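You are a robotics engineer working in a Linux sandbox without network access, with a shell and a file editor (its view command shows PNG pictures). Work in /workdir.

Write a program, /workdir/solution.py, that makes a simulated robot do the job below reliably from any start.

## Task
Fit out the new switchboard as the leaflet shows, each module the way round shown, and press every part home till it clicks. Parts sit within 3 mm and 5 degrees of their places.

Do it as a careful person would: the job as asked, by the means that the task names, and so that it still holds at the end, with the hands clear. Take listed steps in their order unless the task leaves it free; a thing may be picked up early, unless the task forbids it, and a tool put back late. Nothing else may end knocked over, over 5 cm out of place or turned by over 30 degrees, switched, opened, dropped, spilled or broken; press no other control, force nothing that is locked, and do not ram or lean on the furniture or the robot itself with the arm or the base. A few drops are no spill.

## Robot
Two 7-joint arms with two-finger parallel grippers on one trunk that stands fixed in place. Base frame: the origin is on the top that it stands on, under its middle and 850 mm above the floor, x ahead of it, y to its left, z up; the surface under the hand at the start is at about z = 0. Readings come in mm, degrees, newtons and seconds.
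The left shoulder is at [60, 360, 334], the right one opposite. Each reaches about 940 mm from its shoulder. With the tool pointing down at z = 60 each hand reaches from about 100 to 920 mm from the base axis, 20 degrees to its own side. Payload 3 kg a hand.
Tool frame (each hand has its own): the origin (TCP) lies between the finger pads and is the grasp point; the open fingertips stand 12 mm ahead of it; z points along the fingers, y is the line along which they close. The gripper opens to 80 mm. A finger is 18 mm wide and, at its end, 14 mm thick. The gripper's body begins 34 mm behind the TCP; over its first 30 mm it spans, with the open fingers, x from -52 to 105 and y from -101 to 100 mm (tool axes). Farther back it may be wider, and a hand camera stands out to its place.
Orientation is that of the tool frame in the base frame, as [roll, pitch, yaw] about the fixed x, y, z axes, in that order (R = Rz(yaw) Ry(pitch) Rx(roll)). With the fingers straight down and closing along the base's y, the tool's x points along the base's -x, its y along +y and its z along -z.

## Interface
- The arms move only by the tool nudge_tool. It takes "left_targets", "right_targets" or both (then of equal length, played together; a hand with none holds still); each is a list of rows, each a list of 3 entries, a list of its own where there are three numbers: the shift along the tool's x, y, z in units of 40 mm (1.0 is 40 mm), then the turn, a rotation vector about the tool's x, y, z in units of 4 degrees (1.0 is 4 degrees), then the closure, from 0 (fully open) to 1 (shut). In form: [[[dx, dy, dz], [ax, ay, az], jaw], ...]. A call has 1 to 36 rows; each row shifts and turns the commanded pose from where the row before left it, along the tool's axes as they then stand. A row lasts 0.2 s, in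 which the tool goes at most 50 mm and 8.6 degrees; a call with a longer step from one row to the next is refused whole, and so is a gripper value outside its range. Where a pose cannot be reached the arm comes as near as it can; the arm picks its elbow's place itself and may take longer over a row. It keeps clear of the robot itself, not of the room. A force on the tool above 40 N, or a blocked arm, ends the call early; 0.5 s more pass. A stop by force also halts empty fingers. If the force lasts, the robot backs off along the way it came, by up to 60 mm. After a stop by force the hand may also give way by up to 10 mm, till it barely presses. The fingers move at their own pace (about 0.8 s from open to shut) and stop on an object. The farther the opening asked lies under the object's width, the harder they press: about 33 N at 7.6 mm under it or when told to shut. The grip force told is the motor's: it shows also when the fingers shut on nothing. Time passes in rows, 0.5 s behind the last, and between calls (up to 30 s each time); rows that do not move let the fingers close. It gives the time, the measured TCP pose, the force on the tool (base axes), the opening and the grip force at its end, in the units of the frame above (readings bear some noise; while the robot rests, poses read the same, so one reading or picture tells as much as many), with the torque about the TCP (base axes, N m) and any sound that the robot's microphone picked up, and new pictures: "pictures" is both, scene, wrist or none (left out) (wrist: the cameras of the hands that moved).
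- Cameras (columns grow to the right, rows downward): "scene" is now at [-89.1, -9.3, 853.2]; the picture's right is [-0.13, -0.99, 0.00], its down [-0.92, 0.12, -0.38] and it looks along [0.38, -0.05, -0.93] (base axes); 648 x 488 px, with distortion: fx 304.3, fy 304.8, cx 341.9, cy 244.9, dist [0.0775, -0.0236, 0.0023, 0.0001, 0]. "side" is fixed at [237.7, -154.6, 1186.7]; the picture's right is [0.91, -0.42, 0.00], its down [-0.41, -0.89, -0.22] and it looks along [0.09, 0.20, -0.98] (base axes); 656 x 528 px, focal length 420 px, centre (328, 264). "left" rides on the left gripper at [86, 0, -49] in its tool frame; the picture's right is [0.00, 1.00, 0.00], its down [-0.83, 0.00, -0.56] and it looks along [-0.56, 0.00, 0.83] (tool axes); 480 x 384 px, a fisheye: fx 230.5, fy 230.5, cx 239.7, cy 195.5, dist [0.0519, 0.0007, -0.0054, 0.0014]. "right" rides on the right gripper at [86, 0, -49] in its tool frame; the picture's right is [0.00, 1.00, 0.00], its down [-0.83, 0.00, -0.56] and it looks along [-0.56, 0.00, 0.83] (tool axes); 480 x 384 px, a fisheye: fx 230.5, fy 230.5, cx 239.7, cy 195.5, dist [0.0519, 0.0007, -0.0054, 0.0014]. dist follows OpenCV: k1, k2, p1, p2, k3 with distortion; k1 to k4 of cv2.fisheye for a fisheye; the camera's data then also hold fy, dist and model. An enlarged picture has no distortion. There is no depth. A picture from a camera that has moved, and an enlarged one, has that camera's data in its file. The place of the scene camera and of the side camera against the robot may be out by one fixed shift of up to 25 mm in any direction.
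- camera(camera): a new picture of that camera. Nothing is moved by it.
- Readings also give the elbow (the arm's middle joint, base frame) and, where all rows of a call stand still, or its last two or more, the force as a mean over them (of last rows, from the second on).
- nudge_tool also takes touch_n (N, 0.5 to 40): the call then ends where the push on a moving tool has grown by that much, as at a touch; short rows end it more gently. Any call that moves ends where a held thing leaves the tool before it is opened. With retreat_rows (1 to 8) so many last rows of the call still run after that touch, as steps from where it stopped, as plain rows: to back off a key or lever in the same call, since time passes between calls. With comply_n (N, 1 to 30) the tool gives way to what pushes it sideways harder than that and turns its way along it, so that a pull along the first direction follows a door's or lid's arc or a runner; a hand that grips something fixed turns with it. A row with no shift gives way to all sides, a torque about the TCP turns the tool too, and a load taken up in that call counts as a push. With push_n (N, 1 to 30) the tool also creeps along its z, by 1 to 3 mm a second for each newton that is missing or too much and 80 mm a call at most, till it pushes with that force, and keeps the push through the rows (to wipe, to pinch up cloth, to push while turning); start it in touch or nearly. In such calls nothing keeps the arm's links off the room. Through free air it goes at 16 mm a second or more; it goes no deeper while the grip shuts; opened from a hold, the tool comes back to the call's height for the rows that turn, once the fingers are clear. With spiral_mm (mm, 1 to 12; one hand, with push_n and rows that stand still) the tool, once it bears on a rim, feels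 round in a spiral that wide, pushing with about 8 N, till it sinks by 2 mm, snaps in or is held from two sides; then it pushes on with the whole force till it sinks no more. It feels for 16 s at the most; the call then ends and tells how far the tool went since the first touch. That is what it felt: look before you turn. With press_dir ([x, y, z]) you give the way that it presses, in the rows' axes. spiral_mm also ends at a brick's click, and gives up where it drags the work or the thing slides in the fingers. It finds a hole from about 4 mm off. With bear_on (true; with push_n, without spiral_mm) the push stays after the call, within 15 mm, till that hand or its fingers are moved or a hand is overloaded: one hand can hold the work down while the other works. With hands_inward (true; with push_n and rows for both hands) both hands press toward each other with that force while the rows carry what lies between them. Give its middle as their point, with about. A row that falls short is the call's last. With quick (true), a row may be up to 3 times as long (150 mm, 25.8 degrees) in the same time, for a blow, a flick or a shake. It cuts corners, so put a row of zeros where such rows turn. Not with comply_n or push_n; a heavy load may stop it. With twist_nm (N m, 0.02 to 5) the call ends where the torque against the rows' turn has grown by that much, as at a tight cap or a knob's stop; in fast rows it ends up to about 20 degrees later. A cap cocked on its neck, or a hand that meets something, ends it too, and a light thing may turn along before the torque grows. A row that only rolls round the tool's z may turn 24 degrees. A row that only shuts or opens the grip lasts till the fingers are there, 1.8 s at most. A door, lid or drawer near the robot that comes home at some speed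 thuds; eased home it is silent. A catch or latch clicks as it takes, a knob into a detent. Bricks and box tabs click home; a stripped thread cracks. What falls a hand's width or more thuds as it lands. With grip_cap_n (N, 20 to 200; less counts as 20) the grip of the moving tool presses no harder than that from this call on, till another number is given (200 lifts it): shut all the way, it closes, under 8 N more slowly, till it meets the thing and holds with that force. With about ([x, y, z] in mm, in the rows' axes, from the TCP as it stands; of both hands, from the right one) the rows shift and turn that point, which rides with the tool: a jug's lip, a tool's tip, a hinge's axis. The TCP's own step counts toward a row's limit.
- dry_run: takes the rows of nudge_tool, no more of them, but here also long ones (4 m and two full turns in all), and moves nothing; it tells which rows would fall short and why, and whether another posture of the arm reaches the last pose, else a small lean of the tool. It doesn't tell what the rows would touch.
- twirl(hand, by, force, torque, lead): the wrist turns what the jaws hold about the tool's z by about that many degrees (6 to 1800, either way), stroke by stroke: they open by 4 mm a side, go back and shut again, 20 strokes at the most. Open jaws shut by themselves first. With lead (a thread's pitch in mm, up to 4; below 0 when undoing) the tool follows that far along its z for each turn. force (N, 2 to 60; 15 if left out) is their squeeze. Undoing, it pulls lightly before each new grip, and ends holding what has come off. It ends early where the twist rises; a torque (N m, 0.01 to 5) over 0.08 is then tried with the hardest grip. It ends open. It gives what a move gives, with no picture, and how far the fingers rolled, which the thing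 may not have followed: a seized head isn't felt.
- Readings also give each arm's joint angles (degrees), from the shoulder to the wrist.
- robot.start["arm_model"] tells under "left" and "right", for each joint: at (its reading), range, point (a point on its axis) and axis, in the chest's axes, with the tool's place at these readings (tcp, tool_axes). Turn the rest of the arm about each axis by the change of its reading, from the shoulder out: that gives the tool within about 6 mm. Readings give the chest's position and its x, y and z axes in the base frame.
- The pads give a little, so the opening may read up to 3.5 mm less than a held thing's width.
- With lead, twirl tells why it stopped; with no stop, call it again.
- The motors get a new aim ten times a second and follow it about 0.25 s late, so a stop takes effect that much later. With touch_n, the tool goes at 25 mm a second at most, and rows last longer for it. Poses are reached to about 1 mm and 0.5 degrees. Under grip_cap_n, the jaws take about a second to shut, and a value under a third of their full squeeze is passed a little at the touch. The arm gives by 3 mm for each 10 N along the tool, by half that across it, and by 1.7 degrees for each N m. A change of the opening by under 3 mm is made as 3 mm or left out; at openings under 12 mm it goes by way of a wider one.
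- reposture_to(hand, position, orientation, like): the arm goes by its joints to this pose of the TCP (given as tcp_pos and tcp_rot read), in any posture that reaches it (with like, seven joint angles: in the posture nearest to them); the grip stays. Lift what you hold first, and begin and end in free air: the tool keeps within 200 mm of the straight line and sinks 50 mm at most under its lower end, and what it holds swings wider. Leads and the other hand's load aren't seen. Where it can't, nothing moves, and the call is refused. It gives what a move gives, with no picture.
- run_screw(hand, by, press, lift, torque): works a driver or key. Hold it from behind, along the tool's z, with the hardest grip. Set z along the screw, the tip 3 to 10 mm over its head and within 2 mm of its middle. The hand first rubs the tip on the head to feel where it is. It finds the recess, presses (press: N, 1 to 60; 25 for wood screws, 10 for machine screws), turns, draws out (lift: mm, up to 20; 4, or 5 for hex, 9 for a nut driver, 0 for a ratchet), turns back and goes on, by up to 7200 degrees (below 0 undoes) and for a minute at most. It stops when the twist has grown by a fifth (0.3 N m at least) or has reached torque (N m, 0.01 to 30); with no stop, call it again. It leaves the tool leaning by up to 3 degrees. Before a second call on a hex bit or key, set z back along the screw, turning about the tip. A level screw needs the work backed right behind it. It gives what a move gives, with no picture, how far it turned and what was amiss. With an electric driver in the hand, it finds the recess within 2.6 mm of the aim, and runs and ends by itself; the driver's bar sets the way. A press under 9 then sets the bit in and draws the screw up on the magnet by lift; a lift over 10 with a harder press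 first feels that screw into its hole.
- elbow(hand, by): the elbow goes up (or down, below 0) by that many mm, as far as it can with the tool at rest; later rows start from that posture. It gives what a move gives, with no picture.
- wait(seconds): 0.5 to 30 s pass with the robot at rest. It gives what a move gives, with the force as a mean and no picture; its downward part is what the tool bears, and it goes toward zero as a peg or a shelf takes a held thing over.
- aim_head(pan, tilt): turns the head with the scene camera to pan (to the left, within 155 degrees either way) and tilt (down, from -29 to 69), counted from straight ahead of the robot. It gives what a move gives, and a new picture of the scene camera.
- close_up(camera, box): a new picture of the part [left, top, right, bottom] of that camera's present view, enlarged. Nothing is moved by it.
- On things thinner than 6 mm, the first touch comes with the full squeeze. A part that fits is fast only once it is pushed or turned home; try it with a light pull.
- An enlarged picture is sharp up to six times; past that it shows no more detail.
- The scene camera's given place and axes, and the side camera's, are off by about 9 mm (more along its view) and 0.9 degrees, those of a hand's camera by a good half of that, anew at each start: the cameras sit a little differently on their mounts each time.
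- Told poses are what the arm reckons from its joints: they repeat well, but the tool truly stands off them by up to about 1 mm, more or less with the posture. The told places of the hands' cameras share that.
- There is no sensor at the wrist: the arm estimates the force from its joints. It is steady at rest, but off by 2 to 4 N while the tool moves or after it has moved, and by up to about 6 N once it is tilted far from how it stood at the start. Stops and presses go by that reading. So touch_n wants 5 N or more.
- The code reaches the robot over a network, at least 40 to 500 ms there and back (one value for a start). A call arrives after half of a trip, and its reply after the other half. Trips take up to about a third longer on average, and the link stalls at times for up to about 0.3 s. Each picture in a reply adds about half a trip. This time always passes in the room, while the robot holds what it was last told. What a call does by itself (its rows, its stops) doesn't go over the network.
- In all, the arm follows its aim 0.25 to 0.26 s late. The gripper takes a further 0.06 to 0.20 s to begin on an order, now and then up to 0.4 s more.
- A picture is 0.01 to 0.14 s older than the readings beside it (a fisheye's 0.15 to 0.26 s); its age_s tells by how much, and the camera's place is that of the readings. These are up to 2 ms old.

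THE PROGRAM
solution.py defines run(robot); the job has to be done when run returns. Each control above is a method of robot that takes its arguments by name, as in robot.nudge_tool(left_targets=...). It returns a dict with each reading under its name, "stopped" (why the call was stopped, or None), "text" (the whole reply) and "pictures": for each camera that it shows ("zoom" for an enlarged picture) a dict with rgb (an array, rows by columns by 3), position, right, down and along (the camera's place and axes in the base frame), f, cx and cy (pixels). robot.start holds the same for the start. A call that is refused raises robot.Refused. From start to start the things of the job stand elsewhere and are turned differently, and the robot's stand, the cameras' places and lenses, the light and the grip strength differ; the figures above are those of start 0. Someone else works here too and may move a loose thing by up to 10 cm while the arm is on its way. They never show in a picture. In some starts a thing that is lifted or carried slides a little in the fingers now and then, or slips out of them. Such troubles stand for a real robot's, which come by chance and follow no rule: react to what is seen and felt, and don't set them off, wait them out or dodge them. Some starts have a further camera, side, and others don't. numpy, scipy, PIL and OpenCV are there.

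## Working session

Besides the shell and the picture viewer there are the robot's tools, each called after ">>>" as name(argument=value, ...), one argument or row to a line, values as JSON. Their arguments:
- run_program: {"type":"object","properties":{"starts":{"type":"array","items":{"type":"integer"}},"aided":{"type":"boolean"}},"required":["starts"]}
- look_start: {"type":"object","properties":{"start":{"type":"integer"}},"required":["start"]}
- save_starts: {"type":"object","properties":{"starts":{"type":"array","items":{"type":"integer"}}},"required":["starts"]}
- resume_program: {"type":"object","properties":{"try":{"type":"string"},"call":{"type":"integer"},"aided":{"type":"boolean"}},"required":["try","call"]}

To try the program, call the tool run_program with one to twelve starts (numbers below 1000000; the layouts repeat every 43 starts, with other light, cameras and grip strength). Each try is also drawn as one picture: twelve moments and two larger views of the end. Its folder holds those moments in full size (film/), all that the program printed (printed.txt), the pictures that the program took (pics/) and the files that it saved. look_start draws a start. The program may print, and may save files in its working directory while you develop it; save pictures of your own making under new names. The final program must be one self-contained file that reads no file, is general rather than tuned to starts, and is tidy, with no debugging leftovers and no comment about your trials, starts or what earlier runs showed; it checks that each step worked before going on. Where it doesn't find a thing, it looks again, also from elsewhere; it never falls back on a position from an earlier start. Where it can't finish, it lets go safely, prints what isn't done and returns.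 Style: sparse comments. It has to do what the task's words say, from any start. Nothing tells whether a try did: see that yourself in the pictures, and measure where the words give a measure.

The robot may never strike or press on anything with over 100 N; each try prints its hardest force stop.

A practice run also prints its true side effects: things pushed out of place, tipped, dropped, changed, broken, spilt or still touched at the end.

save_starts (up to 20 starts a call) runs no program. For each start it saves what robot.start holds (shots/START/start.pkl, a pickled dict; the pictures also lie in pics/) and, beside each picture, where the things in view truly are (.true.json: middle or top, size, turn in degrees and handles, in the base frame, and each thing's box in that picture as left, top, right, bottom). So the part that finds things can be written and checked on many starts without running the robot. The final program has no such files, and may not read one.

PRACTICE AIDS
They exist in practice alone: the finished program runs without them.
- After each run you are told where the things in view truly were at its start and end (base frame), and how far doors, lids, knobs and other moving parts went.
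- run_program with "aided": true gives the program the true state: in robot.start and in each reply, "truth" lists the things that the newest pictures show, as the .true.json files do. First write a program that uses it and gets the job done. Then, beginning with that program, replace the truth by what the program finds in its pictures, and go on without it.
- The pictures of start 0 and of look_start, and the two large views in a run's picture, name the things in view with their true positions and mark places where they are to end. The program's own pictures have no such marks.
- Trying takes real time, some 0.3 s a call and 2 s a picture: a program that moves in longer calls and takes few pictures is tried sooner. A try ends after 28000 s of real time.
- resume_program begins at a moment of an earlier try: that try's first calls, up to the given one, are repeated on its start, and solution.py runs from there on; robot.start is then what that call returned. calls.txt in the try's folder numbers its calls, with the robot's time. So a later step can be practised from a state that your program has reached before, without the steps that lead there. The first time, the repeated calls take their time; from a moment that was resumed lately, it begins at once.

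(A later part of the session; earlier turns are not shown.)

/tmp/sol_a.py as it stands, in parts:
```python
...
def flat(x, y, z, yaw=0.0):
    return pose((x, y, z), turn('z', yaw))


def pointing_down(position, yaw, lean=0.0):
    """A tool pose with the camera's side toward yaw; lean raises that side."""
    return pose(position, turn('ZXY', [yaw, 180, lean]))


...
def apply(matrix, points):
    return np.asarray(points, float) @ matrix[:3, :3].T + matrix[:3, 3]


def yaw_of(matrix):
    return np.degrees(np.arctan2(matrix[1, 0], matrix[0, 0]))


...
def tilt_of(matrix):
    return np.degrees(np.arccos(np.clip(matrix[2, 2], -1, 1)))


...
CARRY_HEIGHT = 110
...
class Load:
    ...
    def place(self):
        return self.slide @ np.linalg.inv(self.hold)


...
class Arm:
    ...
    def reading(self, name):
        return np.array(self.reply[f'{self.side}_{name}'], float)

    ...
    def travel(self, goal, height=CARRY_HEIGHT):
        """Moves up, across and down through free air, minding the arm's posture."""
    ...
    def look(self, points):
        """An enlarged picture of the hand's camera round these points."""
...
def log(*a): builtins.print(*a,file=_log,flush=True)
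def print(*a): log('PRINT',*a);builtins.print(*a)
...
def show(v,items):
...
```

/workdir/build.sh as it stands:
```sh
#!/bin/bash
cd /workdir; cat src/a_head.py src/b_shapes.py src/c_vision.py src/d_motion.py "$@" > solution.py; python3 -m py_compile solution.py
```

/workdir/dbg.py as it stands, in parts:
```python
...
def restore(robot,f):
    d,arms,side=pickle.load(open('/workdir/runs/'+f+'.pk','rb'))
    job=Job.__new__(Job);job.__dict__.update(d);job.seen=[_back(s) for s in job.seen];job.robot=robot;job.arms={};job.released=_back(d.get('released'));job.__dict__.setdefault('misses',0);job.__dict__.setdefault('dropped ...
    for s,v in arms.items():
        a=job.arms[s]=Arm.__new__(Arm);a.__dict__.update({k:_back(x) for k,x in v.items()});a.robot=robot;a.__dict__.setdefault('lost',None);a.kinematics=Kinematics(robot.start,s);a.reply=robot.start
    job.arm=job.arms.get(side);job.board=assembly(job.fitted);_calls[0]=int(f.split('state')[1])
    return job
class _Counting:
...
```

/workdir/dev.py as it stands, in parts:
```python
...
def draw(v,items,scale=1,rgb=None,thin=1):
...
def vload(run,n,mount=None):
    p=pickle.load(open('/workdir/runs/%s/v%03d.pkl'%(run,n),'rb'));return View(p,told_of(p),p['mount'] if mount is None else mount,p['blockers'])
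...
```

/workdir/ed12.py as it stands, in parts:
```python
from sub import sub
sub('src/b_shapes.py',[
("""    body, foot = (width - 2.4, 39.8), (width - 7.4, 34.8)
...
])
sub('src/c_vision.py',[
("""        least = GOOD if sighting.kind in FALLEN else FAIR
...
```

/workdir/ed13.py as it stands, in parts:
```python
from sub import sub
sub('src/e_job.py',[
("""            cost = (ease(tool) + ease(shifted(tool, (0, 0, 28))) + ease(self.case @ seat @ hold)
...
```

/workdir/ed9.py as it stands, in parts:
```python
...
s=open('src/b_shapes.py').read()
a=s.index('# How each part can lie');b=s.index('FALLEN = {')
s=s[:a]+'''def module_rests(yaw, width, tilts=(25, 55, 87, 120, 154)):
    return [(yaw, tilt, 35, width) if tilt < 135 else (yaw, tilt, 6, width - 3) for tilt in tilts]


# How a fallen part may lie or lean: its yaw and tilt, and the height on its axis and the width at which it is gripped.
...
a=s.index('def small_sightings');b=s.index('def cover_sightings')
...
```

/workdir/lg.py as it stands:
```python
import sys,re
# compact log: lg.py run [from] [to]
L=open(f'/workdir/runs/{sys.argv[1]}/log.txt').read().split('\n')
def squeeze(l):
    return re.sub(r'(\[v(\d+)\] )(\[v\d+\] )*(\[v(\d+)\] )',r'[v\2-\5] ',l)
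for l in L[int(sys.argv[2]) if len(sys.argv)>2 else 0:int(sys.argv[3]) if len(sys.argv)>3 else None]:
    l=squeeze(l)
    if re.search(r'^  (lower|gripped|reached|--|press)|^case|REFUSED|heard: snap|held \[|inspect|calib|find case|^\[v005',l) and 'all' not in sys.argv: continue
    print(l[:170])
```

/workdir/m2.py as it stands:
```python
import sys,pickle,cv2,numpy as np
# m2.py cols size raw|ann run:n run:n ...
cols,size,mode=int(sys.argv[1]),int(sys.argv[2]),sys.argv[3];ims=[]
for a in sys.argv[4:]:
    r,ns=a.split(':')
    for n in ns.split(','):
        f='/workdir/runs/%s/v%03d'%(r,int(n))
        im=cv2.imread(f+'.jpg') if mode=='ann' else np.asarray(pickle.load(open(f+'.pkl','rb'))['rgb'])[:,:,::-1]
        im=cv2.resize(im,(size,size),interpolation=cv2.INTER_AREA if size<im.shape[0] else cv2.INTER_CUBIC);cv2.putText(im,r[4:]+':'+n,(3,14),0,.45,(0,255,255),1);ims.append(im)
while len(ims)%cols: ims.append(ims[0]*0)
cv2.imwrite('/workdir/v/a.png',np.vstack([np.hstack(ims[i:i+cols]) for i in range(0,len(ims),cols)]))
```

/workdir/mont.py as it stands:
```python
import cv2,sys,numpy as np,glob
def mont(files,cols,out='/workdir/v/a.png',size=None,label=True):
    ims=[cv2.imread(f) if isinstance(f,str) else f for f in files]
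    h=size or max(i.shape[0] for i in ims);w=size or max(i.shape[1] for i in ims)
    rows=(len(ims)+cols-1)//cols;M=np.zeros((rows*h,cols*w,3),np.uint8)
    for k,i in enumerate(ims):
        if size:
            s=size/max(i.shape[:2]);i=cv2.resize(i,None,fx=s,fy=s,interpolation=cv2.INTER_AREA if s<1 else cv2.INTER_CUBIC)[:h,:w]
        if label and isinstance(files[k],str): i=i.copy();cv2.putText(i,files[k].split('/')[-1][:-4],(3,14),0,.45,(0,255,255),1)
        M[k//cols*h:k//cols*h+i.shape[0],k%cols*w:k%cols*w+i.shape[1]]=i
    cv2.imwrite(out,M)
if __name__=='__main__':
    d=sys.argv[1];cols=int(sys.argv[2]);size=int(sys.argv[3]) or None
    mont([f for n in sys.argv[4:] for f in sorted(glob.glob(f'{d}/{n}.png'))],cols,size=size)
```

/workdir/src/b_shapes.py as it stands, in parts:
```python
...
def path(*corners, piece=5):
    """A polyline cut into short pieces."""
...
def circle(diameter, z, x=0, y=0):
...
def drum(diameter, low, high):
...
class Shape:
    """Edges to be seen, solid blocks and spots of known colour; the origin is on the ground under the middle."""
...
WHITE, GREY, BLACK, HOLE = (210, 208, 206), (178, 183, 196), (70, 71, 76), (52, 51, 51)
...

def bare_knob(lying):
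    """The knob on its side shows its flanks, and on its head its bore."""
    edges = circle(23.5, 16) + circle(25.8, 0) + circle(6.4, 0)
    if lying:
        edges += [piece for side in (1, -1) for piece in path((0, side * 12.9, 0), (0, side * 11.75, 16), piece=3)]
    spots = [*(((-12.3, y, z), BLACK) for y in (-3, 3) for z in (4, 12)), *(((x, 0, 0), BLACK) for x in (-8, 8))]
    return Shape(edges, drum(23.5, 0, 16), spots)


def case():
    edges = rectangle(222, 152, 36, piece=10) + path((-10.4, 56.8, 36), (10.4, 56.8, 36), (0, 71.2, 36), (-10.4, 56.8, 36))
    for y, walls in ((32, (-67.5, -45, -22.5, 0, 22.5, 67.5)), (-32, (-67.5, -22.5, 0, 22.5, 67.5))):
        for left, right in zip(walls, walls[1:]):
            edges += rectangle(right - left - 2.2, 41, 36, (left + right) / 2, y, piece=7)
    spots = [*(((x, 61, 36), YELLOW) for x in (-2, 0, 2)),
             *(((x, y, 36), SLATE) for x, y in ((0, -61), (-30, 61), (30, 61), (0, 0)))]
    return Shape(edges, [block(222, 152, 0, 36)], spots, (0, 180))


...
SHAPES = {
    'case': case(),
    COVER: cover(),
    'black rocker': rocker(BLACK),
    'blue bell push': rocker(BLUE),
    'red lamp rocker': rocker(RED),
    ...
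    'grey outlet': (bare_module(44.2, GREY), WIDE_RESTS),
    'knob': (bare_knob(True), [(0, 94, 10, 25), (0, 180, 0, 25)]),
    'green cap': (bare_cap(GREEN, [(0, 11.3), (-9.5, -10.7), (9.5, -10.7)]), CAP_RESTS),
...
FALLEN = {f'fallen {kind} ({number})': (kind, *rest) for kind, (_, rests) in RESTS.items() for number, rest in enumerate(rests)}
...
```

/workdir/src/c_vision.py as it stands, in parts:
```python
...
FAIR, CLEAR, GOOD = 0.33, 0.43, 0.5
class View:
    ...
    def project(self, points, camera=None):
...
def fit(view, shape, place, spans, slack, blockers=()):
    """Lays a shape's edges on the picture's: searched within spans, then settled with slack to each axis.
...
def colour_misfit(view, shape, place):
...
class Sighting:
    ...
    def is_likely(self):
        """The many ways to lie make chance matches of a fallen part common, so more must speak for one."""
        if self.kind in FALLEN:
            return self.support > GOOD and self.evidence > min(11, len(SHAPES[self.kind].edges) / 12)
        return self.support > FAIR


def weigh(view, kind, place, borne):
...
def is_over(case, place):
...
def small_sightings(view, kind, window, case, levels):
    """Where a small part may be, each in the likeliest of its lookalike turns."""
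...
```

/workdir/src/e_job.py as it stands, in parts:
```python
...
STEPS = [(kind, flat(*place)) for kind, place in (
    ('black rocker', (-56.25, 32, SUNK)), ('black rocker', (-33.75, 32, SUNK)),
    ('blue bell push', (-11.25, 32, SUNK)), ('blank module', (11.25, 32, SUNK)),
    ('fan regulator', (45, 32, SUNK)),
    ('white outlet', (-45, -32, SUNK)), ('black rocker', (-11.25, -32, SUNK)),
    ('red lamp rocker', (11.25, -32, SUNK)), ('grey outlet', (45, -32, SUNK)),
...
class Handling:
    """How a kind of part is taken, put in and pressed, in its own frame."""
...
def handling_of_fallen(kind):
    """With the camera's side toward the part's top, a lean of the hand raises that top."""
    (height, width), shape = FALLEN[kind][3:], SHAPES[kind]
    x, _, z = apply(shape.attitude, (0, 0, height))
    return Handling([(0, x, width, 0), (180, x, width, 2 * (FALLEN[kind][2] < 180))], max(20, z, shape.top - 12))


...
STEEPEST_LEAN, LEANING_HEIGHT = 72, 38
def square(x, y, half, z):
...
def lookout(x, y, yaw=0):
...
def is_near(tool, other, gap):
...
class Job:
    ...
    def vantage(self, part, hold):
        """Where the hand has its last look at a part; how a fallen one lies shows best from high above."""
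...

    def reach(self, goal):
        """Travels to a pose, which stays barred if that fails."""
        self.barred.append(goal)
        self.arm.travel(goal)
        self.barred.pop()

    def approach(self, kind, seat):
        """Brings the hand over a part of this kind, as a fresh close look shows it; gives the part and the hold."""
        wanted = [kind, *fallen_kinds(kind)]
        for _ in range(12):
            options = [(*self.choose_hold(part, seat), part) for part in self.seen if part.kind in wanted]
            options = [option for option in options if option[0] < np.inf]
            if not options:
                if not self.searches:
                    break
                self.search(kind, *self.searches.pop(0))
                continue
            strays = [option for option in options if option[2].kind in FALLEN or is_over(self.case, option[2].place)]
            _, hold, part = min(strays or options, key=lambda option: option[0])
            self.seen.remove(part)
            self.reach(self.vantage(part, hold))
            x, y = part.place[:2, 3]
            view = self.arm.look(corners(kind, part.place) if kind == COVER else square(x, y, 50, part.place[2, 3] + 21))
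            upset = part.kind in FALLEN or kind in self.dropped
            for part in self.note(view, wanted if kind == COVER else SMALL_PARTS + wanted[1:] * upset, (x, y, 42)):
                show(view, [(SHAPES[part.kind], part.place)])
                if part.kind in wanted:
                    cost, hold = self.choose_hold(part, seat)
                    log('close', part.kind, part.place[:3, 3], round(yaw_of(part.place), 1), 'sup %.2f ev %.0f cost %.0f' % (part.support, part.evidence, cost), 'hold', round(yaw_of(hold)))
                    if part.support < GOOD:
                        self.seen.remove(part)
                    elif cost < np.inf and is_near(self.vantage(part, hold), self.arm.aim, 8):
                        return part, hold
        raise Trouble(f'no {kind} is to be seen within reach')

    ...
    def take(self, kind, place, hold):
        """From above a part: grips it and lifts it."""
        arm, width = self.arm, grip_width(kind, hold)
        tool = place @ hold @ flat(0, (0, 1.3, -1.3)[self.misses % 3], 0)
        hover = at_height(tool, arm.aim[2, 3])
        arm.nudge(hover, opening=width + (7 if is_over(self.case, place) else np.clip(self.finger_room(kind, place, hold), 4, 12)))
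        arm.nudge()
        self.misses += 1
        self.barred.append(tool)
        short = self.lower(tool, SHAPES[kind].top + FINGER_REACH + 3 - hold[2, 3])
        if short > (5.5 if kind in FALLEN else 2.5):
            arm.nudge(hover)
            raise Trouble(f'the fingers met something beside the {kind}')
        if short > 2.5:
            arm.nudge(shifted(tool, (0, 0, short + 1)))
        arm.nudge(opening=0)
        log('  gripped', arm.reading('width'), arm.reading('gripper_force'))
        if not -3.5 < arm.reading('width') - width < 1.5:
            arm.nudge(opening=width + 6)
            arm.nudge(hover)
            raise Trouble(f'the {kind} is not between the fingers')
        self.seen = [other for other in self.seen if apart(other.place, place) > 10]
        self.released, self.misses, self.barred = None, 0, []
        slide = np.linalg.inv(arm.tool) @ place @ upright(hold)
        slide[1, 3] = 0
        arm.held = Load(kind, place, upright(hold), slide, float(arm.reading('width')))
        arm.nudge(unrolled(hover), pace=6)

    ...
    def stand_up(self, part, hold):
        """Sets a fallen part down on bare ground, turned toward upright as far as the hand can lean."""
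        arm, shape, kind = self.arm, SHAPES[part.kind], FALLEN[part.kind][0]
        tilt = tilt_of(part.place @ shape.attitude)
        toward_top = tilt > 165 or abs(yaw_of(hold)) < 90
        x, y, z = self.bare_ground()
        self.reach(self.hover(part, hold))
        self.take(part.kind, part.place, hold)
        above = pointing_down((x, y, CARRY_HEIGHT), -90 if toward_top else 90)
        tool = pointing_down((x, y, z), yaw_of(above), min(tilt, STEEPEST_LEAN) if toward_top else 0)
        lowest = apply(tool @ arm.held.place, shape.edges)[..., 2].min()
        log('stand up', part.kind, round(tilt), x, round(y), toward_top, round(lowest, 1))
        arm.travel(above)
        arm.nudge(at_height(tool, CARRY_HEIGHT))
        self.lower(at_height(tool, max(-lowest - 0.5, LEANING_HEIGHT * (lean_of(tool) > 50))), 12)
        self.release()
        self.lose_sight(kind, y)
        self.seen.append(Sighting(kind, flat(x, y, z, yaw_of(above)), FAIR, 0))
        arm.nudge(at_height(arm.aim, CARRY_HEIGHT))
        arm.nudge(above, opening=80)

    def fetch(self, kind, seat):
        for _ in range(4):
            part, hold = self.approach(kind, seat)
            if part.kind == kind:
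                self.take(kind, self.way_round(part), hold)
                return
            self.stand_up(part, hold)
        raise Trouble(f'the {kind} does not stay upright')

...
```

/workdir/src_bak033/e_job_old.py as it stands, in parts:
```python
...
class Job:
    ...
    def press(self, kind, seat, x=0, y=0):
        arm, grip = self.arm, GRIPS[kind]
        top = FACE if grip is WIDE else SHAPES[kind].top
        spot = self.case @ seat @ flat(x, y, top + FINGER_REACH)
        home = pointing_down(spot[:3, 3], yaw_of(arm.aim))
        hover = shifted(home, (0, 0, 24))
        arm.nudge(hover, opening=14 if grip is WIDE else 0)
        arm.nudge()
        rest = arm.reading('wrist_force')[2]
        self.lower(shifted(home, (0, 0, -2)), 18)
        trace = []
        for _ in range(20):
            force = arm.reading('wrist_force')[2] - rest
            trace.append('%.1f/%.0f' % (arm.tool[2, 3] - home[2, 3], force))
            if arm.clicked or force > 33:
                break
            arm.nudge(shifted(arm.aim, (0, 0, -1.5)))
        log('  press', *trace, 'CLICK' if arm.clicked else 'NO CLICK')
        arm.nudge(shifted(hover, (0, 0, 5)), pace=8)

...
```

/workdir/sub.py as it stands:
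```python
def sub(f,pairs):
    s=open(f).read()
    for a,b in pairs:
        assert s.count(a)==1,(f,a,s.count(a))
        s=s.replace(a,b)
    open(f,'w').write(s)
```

```bash
cd /workdir && python3 m2.py 4 400 ann 040_start45:37,15 040_start50:41,49 040_start54:104,73,82 040_start67:18,20,9 040_start59:39,15
```

```text
(no output)
```

View /workdir/v/a.png

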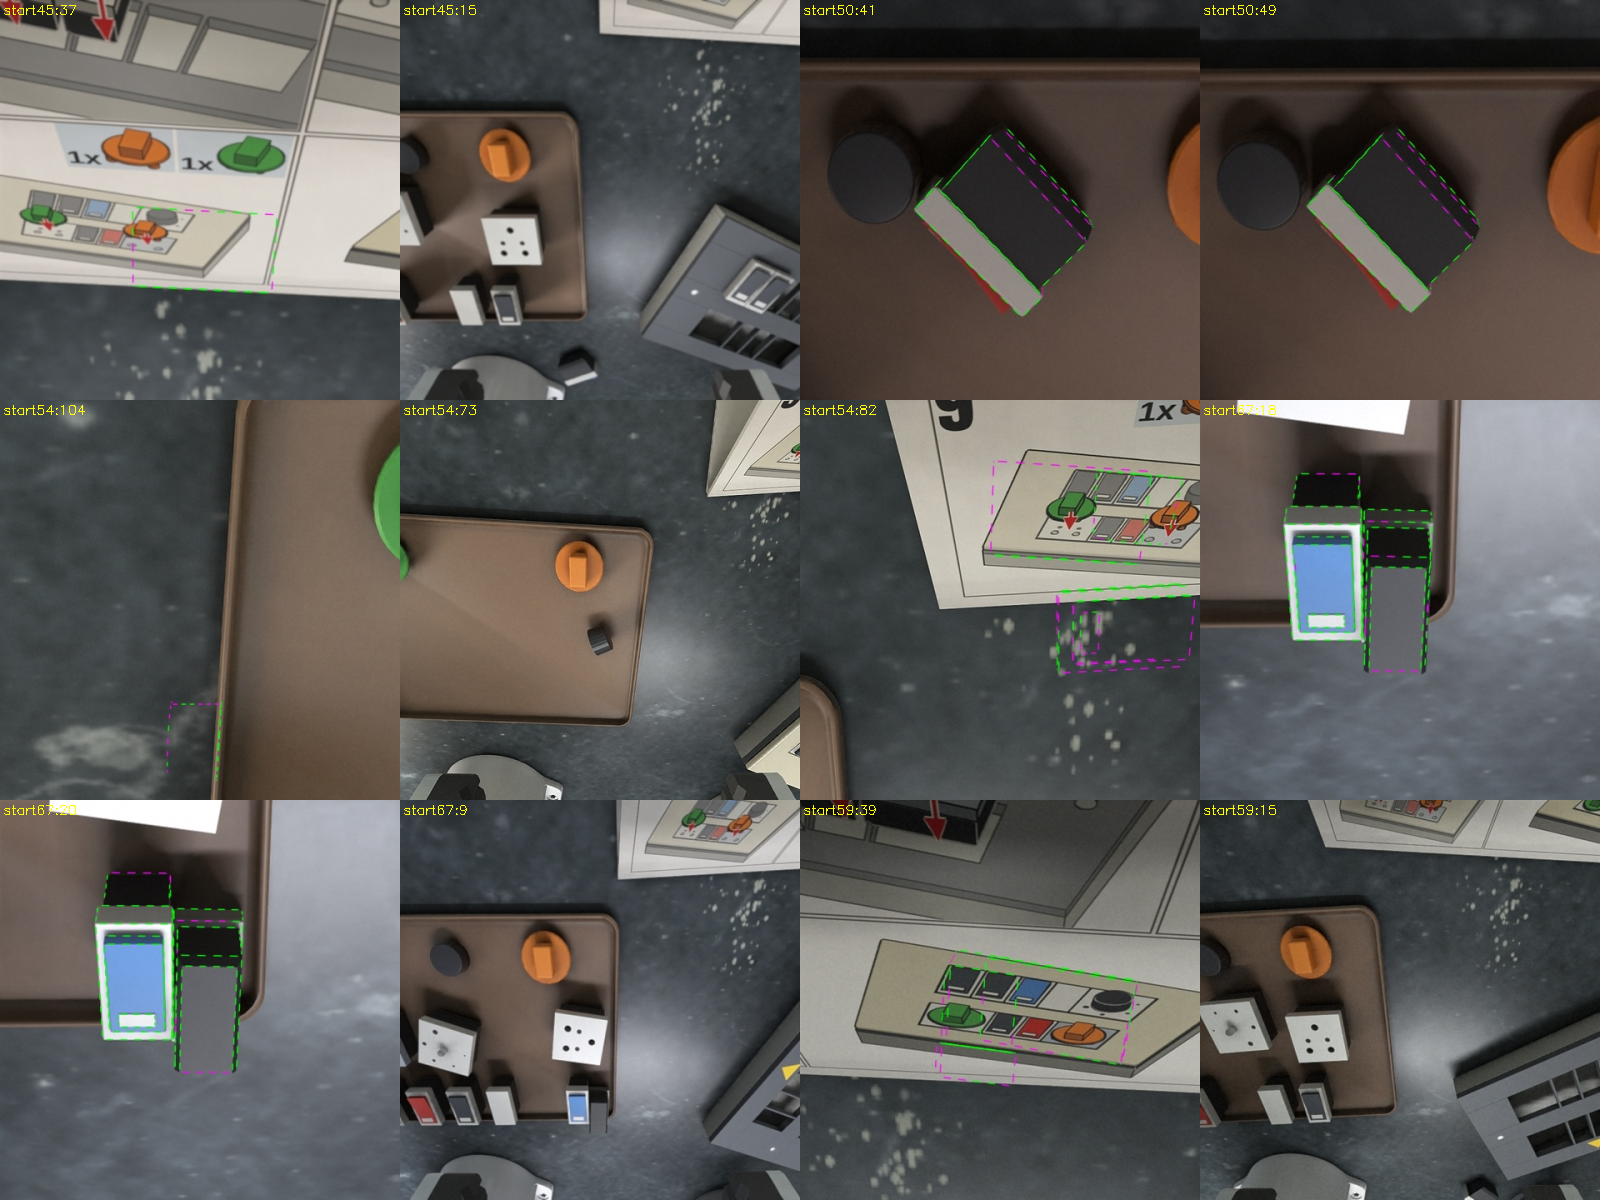

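```bash
cd /workdir && cat > t50.py <<'EOF'
from dev import *
far=flat(-500,0,0);ims=[]
for n in (78,79,73):
    v=vload('040_start54',n);w=(308,204,25)
    r=sorted([s for f in FALLEN if FALLEN[f][0]=='knob' for s in small_sightings(v,f,w,far,[4])],key=lambda s:-s.evidence)[:3]
    print(n,[(s.kind[-3:],s.place[:3,3].round(1).tolist(),round(yaw_of(s.place)),round(tilt_of(s.place@SHAPES[s.kind].attitude)),'%.2f %.0f m%.1f'%(s.support,s.evidence,colour_misfit(v,SHAPES[s.kind],s.place))) for s in r])
    q=v.project(np.array([308,204,16.])).astype(int);R=int(26*v.focal/270)
    for it in ([],[(SHAPES[s.kind],s.place) for s in r[:1]]):
        im=draw(v,it,scale=3);ims.append(cv2.resize(cv2.copyMakeBorder(im,900,900,900,900,0)[q[1]*3+900-3*R:q[1]*3+900+3*R,q[0]*3+900-3*R:q[0]*3+900+3*R],(450,450),interpolation=cv2.INTER_CUBIC))
cv2.imwrite('v/a.png',np.clip(np.vstack([np.hstack(ims[0::2]),np.hstack(ims[1::2])])*1.6,0,255))
EOF
python3 t50.py
```

```text
78 [('(0)', [304.9, 205.2, 4.3], 110, 93, '0.51 4 m0.6'), ('(0)', [314.7, 179.4, 7.2], 4, 75, '-0.11 -8 m1.9'), ('(0)', [309.8, 183.8, 7.5], -6, 72, '-0.11 -8 m1.9')]
79 [('(0)', [304.7, 207.2, 4.3], -74, 97, '0.54 3 m0.6'), ('(0)', [312.3, 209.1, 4.4], -79, 96, '0.40 -0 m0.2'), ('(1)', [309.2, 206.0, 7.0], 144, 165, '0.32 -4 m0.8')]
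73 [('(0)', [305.5, 205.2, 4.1], 108, 93, '0.51 3 m0.4'), ('(1)', [310.8, 203.6, 4.8], 121, 176, '0.26 -7 m1.1'), ('(1)', [296.6, 210.3, 6.8], -143, 167, '0.27 -8 m1.5')][ WARN:0@2.322] global loadsave.cpp:1063 imwrite_ Unsupported depth image for selected encoder is fallbacked to CV_8U.
```

View /workdir/v/a.png

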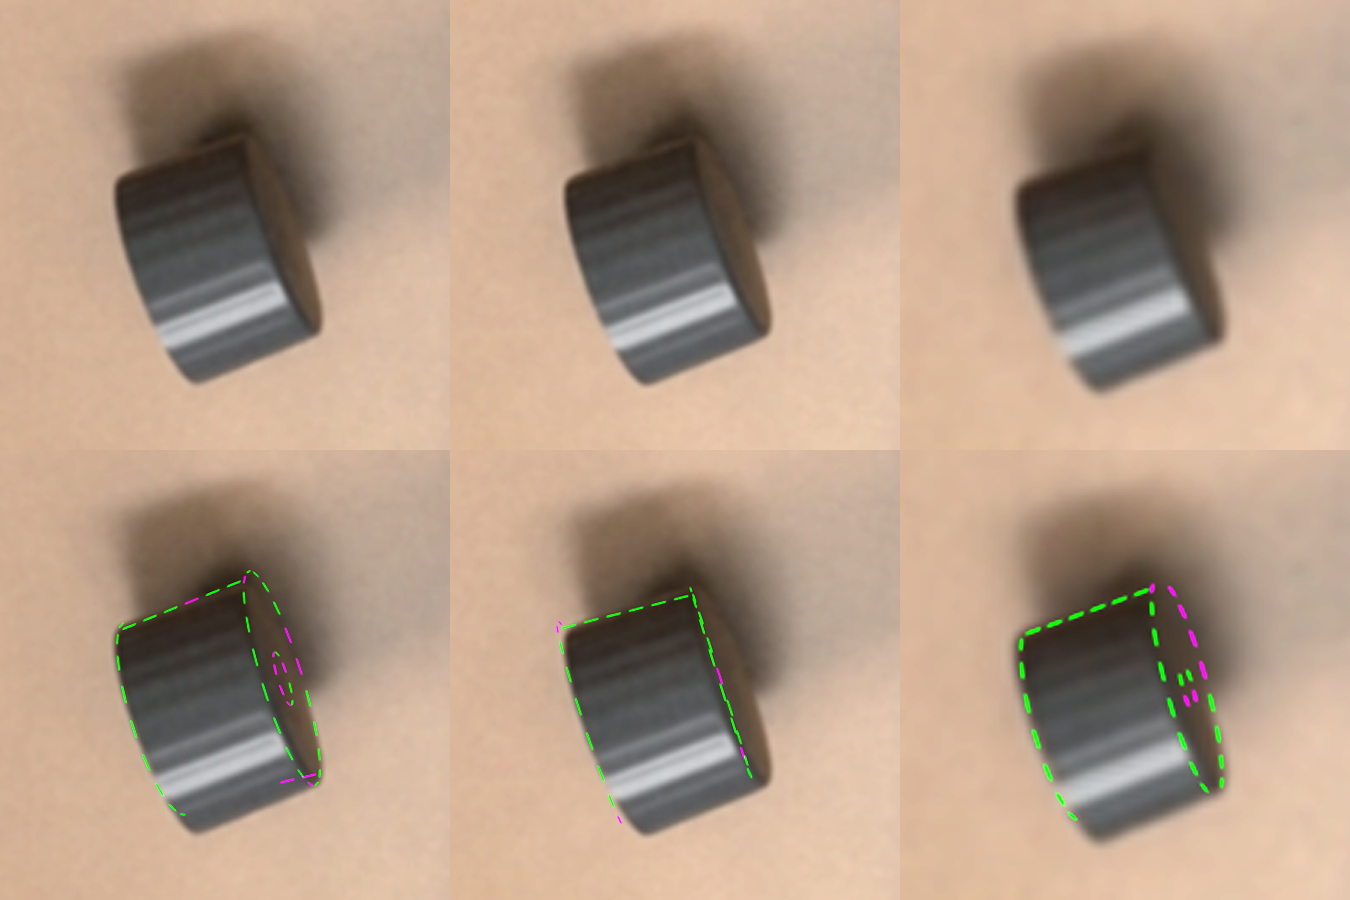

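```bash
cd /workdir && cat > ed14.py <<'EOF'
from sub import sub
import re
s=open('src/b_shapes.py').read()
a=s.index('def bare_knob(lying)');b=s.index('def case()')
s=s[:a]+'''def bare_knob():
    """The knob as it shows on its side."""
    flanks = [piece for side in (1, -1) for piece in path((0, side * 12.9, 0), (0, side * 11.75, 16), piece=2)]
    return Shape([*circle(23.5, 16), *circle(25.8, 0), *flanks], drum(23.5, 0, 16),
                 [((-12.3, y, z), BLACK) for y in (-3, 3) for z in (4, 12)])


'''+s[b:]
s=s.replace("(bare_knob(True), [(0, 94, 10, 25), (0, 180, 0, 25)])","(bare_knob(), [(0, 94, 10, 25)])")
open('src/b_shapes.py','w').write(s)
sub('src/e_job.py',[
('''    """With the camera's side toward the part's top, a lean of the hand raises that top."""
    (height, width), shape = FALLEN[kind][3:], SHAPES[kind]
    x, _, z = apply(shape.attitude, (0, 0, height))
    return Handling([(0, x, width, 0), (180, x, width, 2 * (FALLEN[kind][2] < 180))], max(20, z, shape.top - 12))
''','''    """With the camera's side toward the part's top, a lean of the hand raises that top; other grips only move it."""
    (tilt, height, width), shape = FALLEN[kind][2:], SHAPES[kind]
    x, _, z = apply(shape.attitude, (0, 0, height))
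    length = np.ptp(shape.edges[..., 0]) + 1
    grips = [(0, x, width, 0), (180, x, width, 2 * (tilt < 180)), (90, 0, length, 4), (270, 0, length, 4)]
    return Handling(grips, max(20, z, shape.top - 12))
'''),
('''    def reach(self, goal):
''','''    def is_solid(self, part):
        """A real part shows the same from a second place, which a chance match, as on the leaflet, does not."""
        x, y, z = part.place[:3, 3]
        self.arm.travel(lookout(x - 30, y + 100))
        view = self.arm.look(square(x, y, 50, z + 21))
        second = weigh(view, part.kind, *fit(view, SHAPES[part.kind], part.place, [2, 2, 0, 0, 0, 0], [2, 2, 1, 1, 1, 1]))
        log('  second look', round(second.support, 2), round(second.evidence))
        show(view, [(SHAPES[part.kind], second.place)])
        return second.support > CLEAR

    def reach(self, goal):
'''),
('''            strays = [option for option in options if option[2].kind in FALLEN or is_over(self.case, option[2].place)]
            _, hold, part = min(strays or options, key=lambda option: option[0])
''','''            strays = [option for option in options if option[2].kind in FALLEN or is_over(self.case, option[2].place)]
            _, hold, part = (max(strays, key=lambda option: option[2].evidence) if strays
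                             else min(options, key=lambda option: option[0]))
'''),
('''                    if part.support < GOOD:
                        self.seen.remove(part)
                    elif cost < np.inf and is_near(self.vantage(part, hold), self.arm.aim, 8):
                        return part, hold
''','''                    ready = cost < np.inf and is_near(self.vantage(part, hold), self.arm.aim, 8)
                    if part.support < GOOD or ready and part.kind in FALLEN and not self.is_solid(part):
                        self.seen.remove(part)
                    elif ready:
                        return part, hold
'''),
("        for _ in range(12):\n            options","        for _ in range(20):\n            options"),
('''        if not -3.5 < arm.reading('width') - width < 1.5:
''','''        if abs(arm.reading('width') - width + 1) > (7 if kind in FALLEN else 2.5):
'''),
('''        toward_top = tilt > 165 or abs(yaw_of(hold)) < 90
''','''        aside = 0 if tilt > 165 else yaw_of(hold)
'''),
('''        above = pointing_down((x, y, CARRY_HEIGHT), -90 if toward_top else 90)
        tool = pointing_down((x, y, z), yaw_of(above), min(tilt, STEEPEST_LEAN) if toward_top else 0)
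''','''        above = pointing_down((x, y, CARRY_HEIGHT), aside - 90)
        tool = pointing_down((x, y, z), aside - 90, min(tilt, STEEPEST_LEAN) if abs(aside) < 45 else 0)
'''),
("round(y), toward_top, round(lowest, 1))","round(y), round(aside), round(lowest, 1))"),
("        for _ in range(4):\n            part, hold = self.approach","        for _ in range(5):\n            part, hold = self.approach"),
])
sub('src/c_vision.py',[
("self.evidence > min(11, len(SHAPES[self.kind].edges) / 12)","self.evidence > min(11, len(SHAPES[self.kind].edges) / 15)"),
])
EOF
python3 ed14.py; python3 t50.py 2>/dev/null; grep -n "sqrt\|FALLEN" src/e_job.py | head -30; for s in 45 50 54 59 67; do ls runs/040_start$s | grep state | sort -V | tail -1; grep -n "=====" runs/040_start$s/log.txt | tail -1; done; grep -n "close_up" runs/040_start50/calls.txt | sed -n 30,34p
```

```text
78 [('(0)', [305.2, 205.4, 4.3], 110, 92, '0.57 6 m0.7'), ('(0)', [321.4, 203.7, 6.5], 9, 80, '0.30 -5 m0.7'), ('(0)', [314.9, 185.1, 7.3], -2, 75, '-0.10 -7 m1.7')]
79 [('(0)', [305.5, 205.5, 4.3], 110, 92, '0.58 6 m0.6'), ('(0)', [315.0, 204.4, 4.6], 21, 92, '0.38 -2 m0.7'), ('(0)', [307.3, 203.9, 5.8], -172, 82, '0.35 -3 m0.3')]
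73 [('(0)', [305.6, 205.2, 4.1], 108, 94, '0.58 5 m0.5'), ('(0)', [309.8, 204.4, 4.1], 19, 93, '0.45 2 m0.3'), ('(0)', [320.3, 182.5, 4.8], -176, 100, '0.27 -8 m1.5')]
31:    (tilt, height, width), shape = FALLEN[kind][2:], SHAPES[kind]
50:    **{kind: handling_of_fallen(kind) for kind in FALLEN},
94:    return [name for name in FALLEN if FALLEN[name][0] == kind]
250:                    + (0 if part.kind in FALLEN else ease(self.case @ seat @ hold))
263:        return lookout(*part.place[:2, 3] - (60, 0)) if part.kind in FALLEN else self.hover(part, hold)
292:            strays = [option for option in options if option[2].kind in FALLEN or is_over(self.case, option[2].place)]
299:            upset = part.kind in FALLEN or kind in self.dropped
306:                    if part.support < GOOD or ready and part.kind in FALLEN and not self.is_solid(part):
335:        if short > (5.5 if kind in FALLEN else 2.5):
342:        if abs(arm.reading('width') - width + 1) > (7 if kind in FALLEN else 2.5):
366:        arm, shape, kind = self.arm, SHAPES[part.kind], FALLEN[part.kind][0]
435:        if is_over(self.case, load.origin) and load.kind not in FALLEN:
531:        if self.arm.held and self.arm.held.kind in FALLEN:
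state138.pk
34:===== blue bell push t 247.0 call 138
state363.pk
118:===== red lamp rocker t 640.3 call 363
state702.pk
184:===== knob t 1485.8 call 702
state135.pk
34:===== blue bell push t 208.9 call 135
state0.pk
1:===== black rocker t 0.0 call 0
343:343 619.3 s close_up
368:368 655.3 s close_up
393:393 703.3 s close_up
394:394 703.7 s close_up
395:395 707.9 s close_up
```

```bash
cd /workdir && for p in 45:15 50:32 54:73 67:9; do s=${p%:*}; n=${p#*:}; grep "close_up" runs/040_start$s/calls.txt | sed -n ${n}p; done; cat > e12.py <<'EOF'
def run(robot):
    try:
        job=restore(_Counting(robot),STATE);kind=STEPS[len(job.fitted)][0];job.dropped[kind]=203
        job.seen=[p for p in job.seen if p.kind!=kind]
        del STEPS[len(job.fitted)+1:]
        job.arms['left'].aim=job.arms['left'].tool
        job.run()
    except Exception as e: log(traceback.format_exc());builtins.print('EXC',repr(e))
EOF
echo "STATE='040_start50/state363'" > p12.py; ./build.sh src/e_job.py dbg.py p12.py e12.py
```

```text
172 310.7 s close_up
393 703.3 s close_up
732 1540.3 s close_up
65 114.4 s close_up
```

>>> resume_program(
  try="040_start50",
  call=392,
)

```text
start 50: the program ran to its end; ended at 3155 s after 938 calls; force stops 0; side effects: none; picture: runs/041_start50/film.png
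truly, at the start (base frame, mm): switchboard case middle [226.0, -3.0, 18.0], turned 133.0 degrees; black rocker middle [239.0, 335.0, 23.0], turned -90.0 degrees; black rocker middle [239.0, 415.0, 23.0], turned -90.0 degrees; blue bell push middle [239.0, 215.0, 23.0], turned -90.0 degrees; blank module middle [239.0, 295.0, 21.0], turned -90.0 degrees; fan regulator middle [313.0, 315.0, 25.0], turned -90.0 degrees; white outlet module middle [313.0, 235.0, 21.0], turned -90.0 degrees; black rocker middle [239.0, 255.0, 23.0], turned -90.0 degrees; red lamp rocker middle [239.0, 375.0, 23.0], turned -90.0 degrees; grey outlet module middle [313.0, 395.0, 21.0], turned -90.0 degrees; black fan knob middle [379.0, 315.0, 12.0], turned -90.0 degrees; green safety cap middle [379.0, 395.0, 17.0], turned -90.0 degrees; cover plate middle [284.0, -330.0, 20.0], turned -93.0 degrees; orange safety cap middle [379.0, 235.0, 17.0], turned -90.0 degrees; ceiling light switch middle [638.0, 374.0, 265.0], turned to 7.0 degrees (shut -7.0, open 7.0); sink light switch middle [638.0, 350.0, 268.0], turned to -7.0 degrees (shut -7.0, open 7.0)
truly, at the end (base frame, mm): switchboard case middle [225.0, -6.0, 18.0], turned 133.0 degrees; black rocker middle [256.0, 8.0, 31.0], turned 132.0 degrees; black rocker middle [224.0, -52.0, 31.0], turned 133.0 degrees; blue bell push middle [209.0, -36.0, 31.0], turned 132.0 degrees; blank module middle [193.0, -19.0, 29.0], turned 133.0 degrees; fan regulator middle [171.0, 6.0, 35.0], turned 133.0 degrees; white outlet module middle [279.0, -17.0, 29.0], turned 132.0 degrees; black rocker middle [239.0, -69.0, 32.0], turned 133.0 degrees; red lamp rocker middle [240.0, 24.0, 31.0], turned 133.0 degrees; grey outlet module middle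 [313.0, 395.0, 21.0], turned -90.0 degrees; black fan knob middle [387.0, 336.0, 12.0], turned -62.0 degrees; green safety cap middle [379.0, 395.0, 17.0], turned -90.0 degrees; cover plate middle [284.0, -330.0, 20.0], turned -93.0 degrees; orange safety cap middle [380.0, 231.0, 17.0], turned -91.0 degrees; ceiling light switch middle [638.0, 374.0, 265.0], turned to 7.0 degrees (shut -7.0, open 7.0); sink light switch middle [638.0, 350.0, 268.0], turned to -7.0 degrees (shut -7.0, open 7.0)
truly, parts that move: ceiling light switch turns from -7 (shut) to 7 (open) degrees: 7 at the start, 7 to 7 on the way, 7 at the end; sink light switch turns from -7 (shut) to 7 (open) degrees: -7 at the start, -7 to -7 on the way, -7 at the end; right socket switch turns from -7 (shut) to 7 (open) degrees: -7 at the start, -7 to -7 on the way, -7 at the end; left socket switch turns from -7 (shut) to 7 (open) degrees: -7 at the start, -7 to -7 on the way, -7 at the end; kettle lid turns from 0 (shut) to 80 (open) degrees: -0 at the start, -0 to -0 on the way, -0 at the end; soap dispenser pump slides from 0 (shut) to 13 (open) mm: -0 at the start, -0 to -0 on the way, -0 at the end
install: the fingers met something beside the fallen red lamp rocker (2)
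install: the red lamp rocker does not stay upright
install: the part slipped out of the fingers
install: the red lamp rocker does not stay upright
install: the part slipped out of the fingers
Every part has clicked home.
```

```bash
cd /workdir && python3 lg.py 041_start50 0 999 all | cut -c1-150 | grep -v "^case\|^  --\|REFUSED" | head -150
```

```text
===== red lamp rocker t 698.8 call 363
[v001-010] close fallen red lamp rocker (2) [381.6  289.23   4.59] 121.4 sup 0.82 ev 43 cost 157 hold 0
[v011]   second look 0.52 11
[v012]   lower end [ 0.13 -0.22  6.64] [-1.8 -0.2  0.3]
PRINT install: the fingers met something beside the fallen red lamp rocker (2)
[v013] close fallen red lamp rocker (2) [379.74 289.03   2.21] 121.8 sup 0.79 ev 37 cost 1123 hold 180
[v014]   second look 0.43 2
[v015] close fallen red lamp rocker (2) [474.64 105.69   0.92] 173.7 sup 0.62 ev 20 cost 404 hold 0
[v016-063] close fallen red lamp rocker (2) [380.47 288.47   6.19] 121.7 sup 0.81 ev 38 cost 87730 hold 90
[v064]   second look 0.43 3
[v065]   lower end [-0.02  0.04 -0.  ] [-1.5  0.4 -1.4]
  gripped 35.4 36.2
stand up fallen red lamp rocker (2) 82 375 560 90 -22.3
  lower end [ 1.4  -0.    1.73] [2.5 0.2 6.6]
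[v066-067] close fallen red lamp rocker (7) [481.44  85.79   0.23] -7.2 sup 0.51 ev 18 cost inf hold 0
[v068] close fallen red lamp rocker (2) [377.73 562.36   0.17] -87.0 sup 0.67 ev 17 cost 117 hold 0
[v069] close fallen red lamp rocker (2) [378.57 562.12   3.62] -87.0 sup 0.70 ev 29 cost 87087 hold -90
[v070]   second look 0.6 19
[v071]   lower end [ 0.76 -0.39  0.09] [-1.1 -0.8 -1.7]
  gripped 35.4 36.1
stand up fallen red lamp rocker (2) 87 375 640 -90 -20.1
  lower end [ 0.4  -0.3   4.17] [-0.5  0.2  0.6]
[v072-073] close fallen red lamp rocker (2) [374.29 641.34  -0.18] -89.3 sup 0.55 ev 13 cost 102 hold 0
[v074] close fallen red lamp rocker (2) [374.8  641.55   3.61] -89.4 sup 0.74 ev 32 cost 88250 hold -90
[v075]   second look 0.56 17
[v076]   lower end [-1.15 -0.22 -0.4 ] [-0.4  1.1 -0.4]
  gripped 35.1 35.9
stand up fallen red lamp rocker (2) 87 375 680 -90 -19.4
  lower end [ 0.1  -0.5   4.24] [ 0.   0.4 -0.5]
[v077-078] close fallen red lamp rocker (2) [375.08 680.89  -0.24] -88.5 sup 0.62 ev 19 cost 106 hold 0
[v079] close fallen red lamp rocker (2) [375.44 680.91   3.6 ] -88.9 sup 0.74 ev 32 cost 86983 hold -90
[v080]   second look 0.59 19
[v081]   lower end [-0.33  0.28 -0.49] [ 0.3  0.7 -0.9]
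  gripped 35.4 36.3
stand up fallen red lamp rocker (2) 87 345 560 -90 -19.4
  lower end [-0.3   0.3   4.58] [1.2 0.4 0.6]
[v082-083] close fallen red lamp rocker (2) [344.71 561.78  -0.09] -88.7 sup 0.53 ev 12 cost 123 hold 0
[v084] close fallen red lamp rocker (2) [344.22 561.87   0.04] -88.7 sup 0.73 ev 31 cost 88670 hold 90
[v085]   second look 0.6 20
[v086]   lower end [ 0.36 -1.02 -0.23] [-0.5  2.3  0. ]
  gripped 35.6 36.1
stand up fallen red lamp rocker (2) 87 375 680 90 -19.6
  lower end [ 0.3 -1.   1.8] [-0.1  0.7  3.6]
PRINT install: the red lamp rocker does not stay upright
[v087-088] close fallen red lamp rocker (3) [377.67 684.15   6.79] -89.4 sup 0.56 ev 16 cost 27 hold 1
[v089] close fallen red lamp rocker (2) [376.28 680.86   3.46] -87.1 sup 0.77 ev 35 cost 88355 hold -90
[v090]   second look 0.58 18
[v091]   lower end [-0.51  0.14  0.15] [-0.4  0.9  0.7]
  gripped 35.1 36.1
stand up fallen red lamp rocker (2) 86 345 560 -90 -19.8
  lower end [-0.4   0.1   4.56] [0.7 0.8 0.2]
[v092-093] close fallen red lamp rocker (2) [344.76 561.37  -0.16] -89.1 sup 0.51 ev 10 cost 123 hold 0
[v094] close fallen red lamp rocker (2) [344.69 561.72  -0.05] -88.8 sup 0.73 ev 31 cost 88735 hold 90
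[v095]   second look 0.63 22
[v096]   lower end [ 0.12  0.04 -0.04] [ 1.4  1.8 -2.4]
  gripped 35.6 36.1
   ! 829 [344. 562.  65.] w 0.0 [] stopped in row 8 (left hand): the held thing left the tool; the commanded pose is now the measured one
PRINT install: the part slipped out of the fingers
[v097] close fallen red lamp rocker (2) [365.22 565.57   0.32] -100.8 sup 0.63 ev 22 cost 87525 hold -90
close fallen red lamp rocker (7) [364.22 539.09   6.34] 78.6 sup 0.52 ev 14 cost 79 hold -1
[v098]   second look -0.16 -43
[v099] close fallen red lamp rocker (2) [364.77 564.41   0.25] -100.4 sup 0.79 ev 43 cost 87516 hold -90
[v100]   second look 0.68 27
[v101]   lower end [-0.03  0.51 -0.15] [ 0.5  1.1 -0.2]
  gripped 35.4 36.1
stand up fallen red lamp rocker (2) 85 375 640 -90 -19.9
  lower end [ 0.5  -0.2   0.81] [ 1.3  0.9 -0.7]
[v102-103] close fallen red lamp rocker (2) [375.78 641.07  -0.28] -88.5 sup 0.54 ev 13 cost 119 hold 0
[v104] close fallen red lamp rocker (2) [376.36 641.35   3.59] -88.8 sup 0.73 ev 31 cost 88267 hold -90
[v105]   second look 0.61 21
[v106]   lower end [0.25 0.38 0.12] [ 1.3  0.4 -0.7]
  gripped 35.1 35.4
stand up fallen red lamp rocker (2) 87 345 560 -90 -20.0
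  lower end [-0.5  0.4  4.2] [ 0.6  1.3 -0.5]
[v107] close fallen red lamp rocker (2) [346.3  563.04   4.51] -88.3 sup 0.60 ev 14 cost 102 hold 0
[v108] close fallen red lamp rocker (2) [344.56 561.94   3.55] -88.9 sup 0.73 ev 31 cost 88294 hold 90
[v109]   second look 0.6 20
[v110]   lower end [0.11 0.22 0.15] [ 1.   0.4 -0.5]
  gripped 35.4 36.1
stand up fallen red lamp rocker (2) 87 375 680 90 -20.1
  lower end [-0.1  -0.2   4.83] [-0.1  1.7 -1. ]
[v111-112] close fallen red lamp rocker (2) [373.75 681.19   0.03] -88.4 sup 0.66 ev 17 cost 40 hold 0
[v113] close fallen red lamp rocker (2) [373.61 681.28   0.02] -88.3 sup 0.78 ev 35 cost 88729 hold -90
[v114]   second look 0.6 20
[v115]   lower end [ 0.02 -0.45  0.28] [ 0.6  0.5 -0.8]
  gripped 35.4 35.3
stand up fallen red lamp rocker (2) 86 345 560 -90 -20.1
  lower end [-0.3  -0.3   0.66] [ 1.7  1.1 -0.3]
[v116-117] close fallen red lamp rocker (2) [344.53 561.02  -0.2 ] -88.6 sup 0.53 ev 12 cost 124 hold 0
[v118] close fallen red lamp rocker (2) [343.71 561.19  -0.04] -88.8 sup 0.74 ev 31 cost 88621 hold 90
[v119]   second look 0.64 24
[v120]   lower end [ 0.05 -0.04 -0.06] [ 1.9  0.9 -0.6]
  gripped 35.4 36.3
stand up fallen red lamp rocker (2) 87 375 640 90 -19.9
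  lower end [0.4  0.1  0.68] [1.3 1.3 3.1]
PRINT install: the red lamp rocker does not stay upright
[v121-122] close fallen red lamp rocker (2) [375.79 641.35   0.28] -88.8 sup 0.62 ev 14 cost 64 hold 0
[v123] close fallen red lamp rocker (2) [375.91 641.49  -0.03] -88.6 sup 0.75 ev 33 cost 88660 hold -90
[v124]   second look 0.61 20
[v125]   lower end [ 0.39  0.35 -0.06] [ 0.3  1.3 -0.4]
  gripped 35.4 36.0
stand up fallen red lamp rocker (2) 87 345 560 -90 -19.9
  lower end [ 0.4  -0.2   0.89] [ 0.8  1.1 -0.2]
[v126] close fallen red lamp rocker (7) [351.88 561.5    5.05] -87.5 sup 0.57 ev 11 cost 128 hold 0
[v127] close fallen red lamp rocker (2) [344.72 562.23   0.04] -88.4 sup 0.72 ev 30 cost 88495 hold 90
[v128]   second look 0.64 23
[v129]   lower end [ 0.05 -0.2   0.07] [ 0.9  1.1 -1.9]
  gripped 35.4 36.0
   ! 1149 [345. 561.  66.] w 0.0 [] stopped in row 8 (left hand): the held thing left the tool; the commanded pose is now the measured one
PRINT install: the part slipped out of the fingers
[v130] close fallen red lamp rocker (9) [361.03 555.89   5.82] -1.8 sup 0.79 ev 41 cost 117 hold 180
[v131] close fallen red lamp rocker (9) [360.94 556.19   2.01] 178.2 sup 0.84 ev 40 cost 113 hold 0
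[v132]   second look 0.7 29
[v133]   lower end [ 0.66 -0.28  0.29] [ 1.4  0.7 -1.4]
  gripped 18.6 36.2
stand up fallen red lamp rocker (9) 175 375 640 0 -30.5
  lower end [-0.9  0.6  0.1] [ 1.8  1.3 -1.3]
[v134] close fallen red lamp rocker (7) [374.26 644.99  -0.19] -85.5 sup 0.54 ev 17 cost 79070 hold 0
close fallen red lamp rocker (7) [374.87 616.96   3.13] 90.6 sup 0.54 ev 12 cost 79052 hold 0
[v135] close fallen red lamp rocker (7) [375.13 643.46   3.76] -90.2 sup 0.57 ev 15 cost 38 hold 0
[v136]   second look 0.51 11
[v137]   lower end [0.25 0.05 0.76] [ 0.5  1.  -1. ]
  gripped 21.9 36.0
stand up fallen red lamp rocker (7) 84 345 600 0 -41.0
  lower end [-0.2  -0.2   2.04] [0.9 1.1 6.9]
[v138] close red lamp rocker [344.39 592.12   0.  ] -180.0 sup 0.67 ev 28 cost 94 hold -90
[v139] close red lamp rocker [344.42 591.84   0.  ] -179.8 sup 0.66 ev 29 cost 68 hold -90
  lower end [0.28 0.56 0.4 ] [ 1.4 -0.2  0.3]
  gripped 21.1 36.1
[v140] held [-0.7   0.18  0.38  0.03 -0.16 -0.04] 0.75 0.76
  lower end [0.56 0.06 1.27] [1.2 1.8 2.1]
  reached 14.4 of 13.1
[v141] inspect [-0.17  1.34 16.19 -1.69 -0.15  0.04] 0.74
  lower end [ 0.77 -0.13  9.4 ] [ 0.3  0.7 -1.3]
   ! 1293 [246.  34.  60.] w 0.0 ['heard: snap'] None
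  press 7.4/-1 7.3/2 7.3/7 7.0/14 6.2/17 4.7/16 3.5/14 1.5/15 1.4/18 -0.2/18 CLICK
PRINT Every part has clicked home.
```

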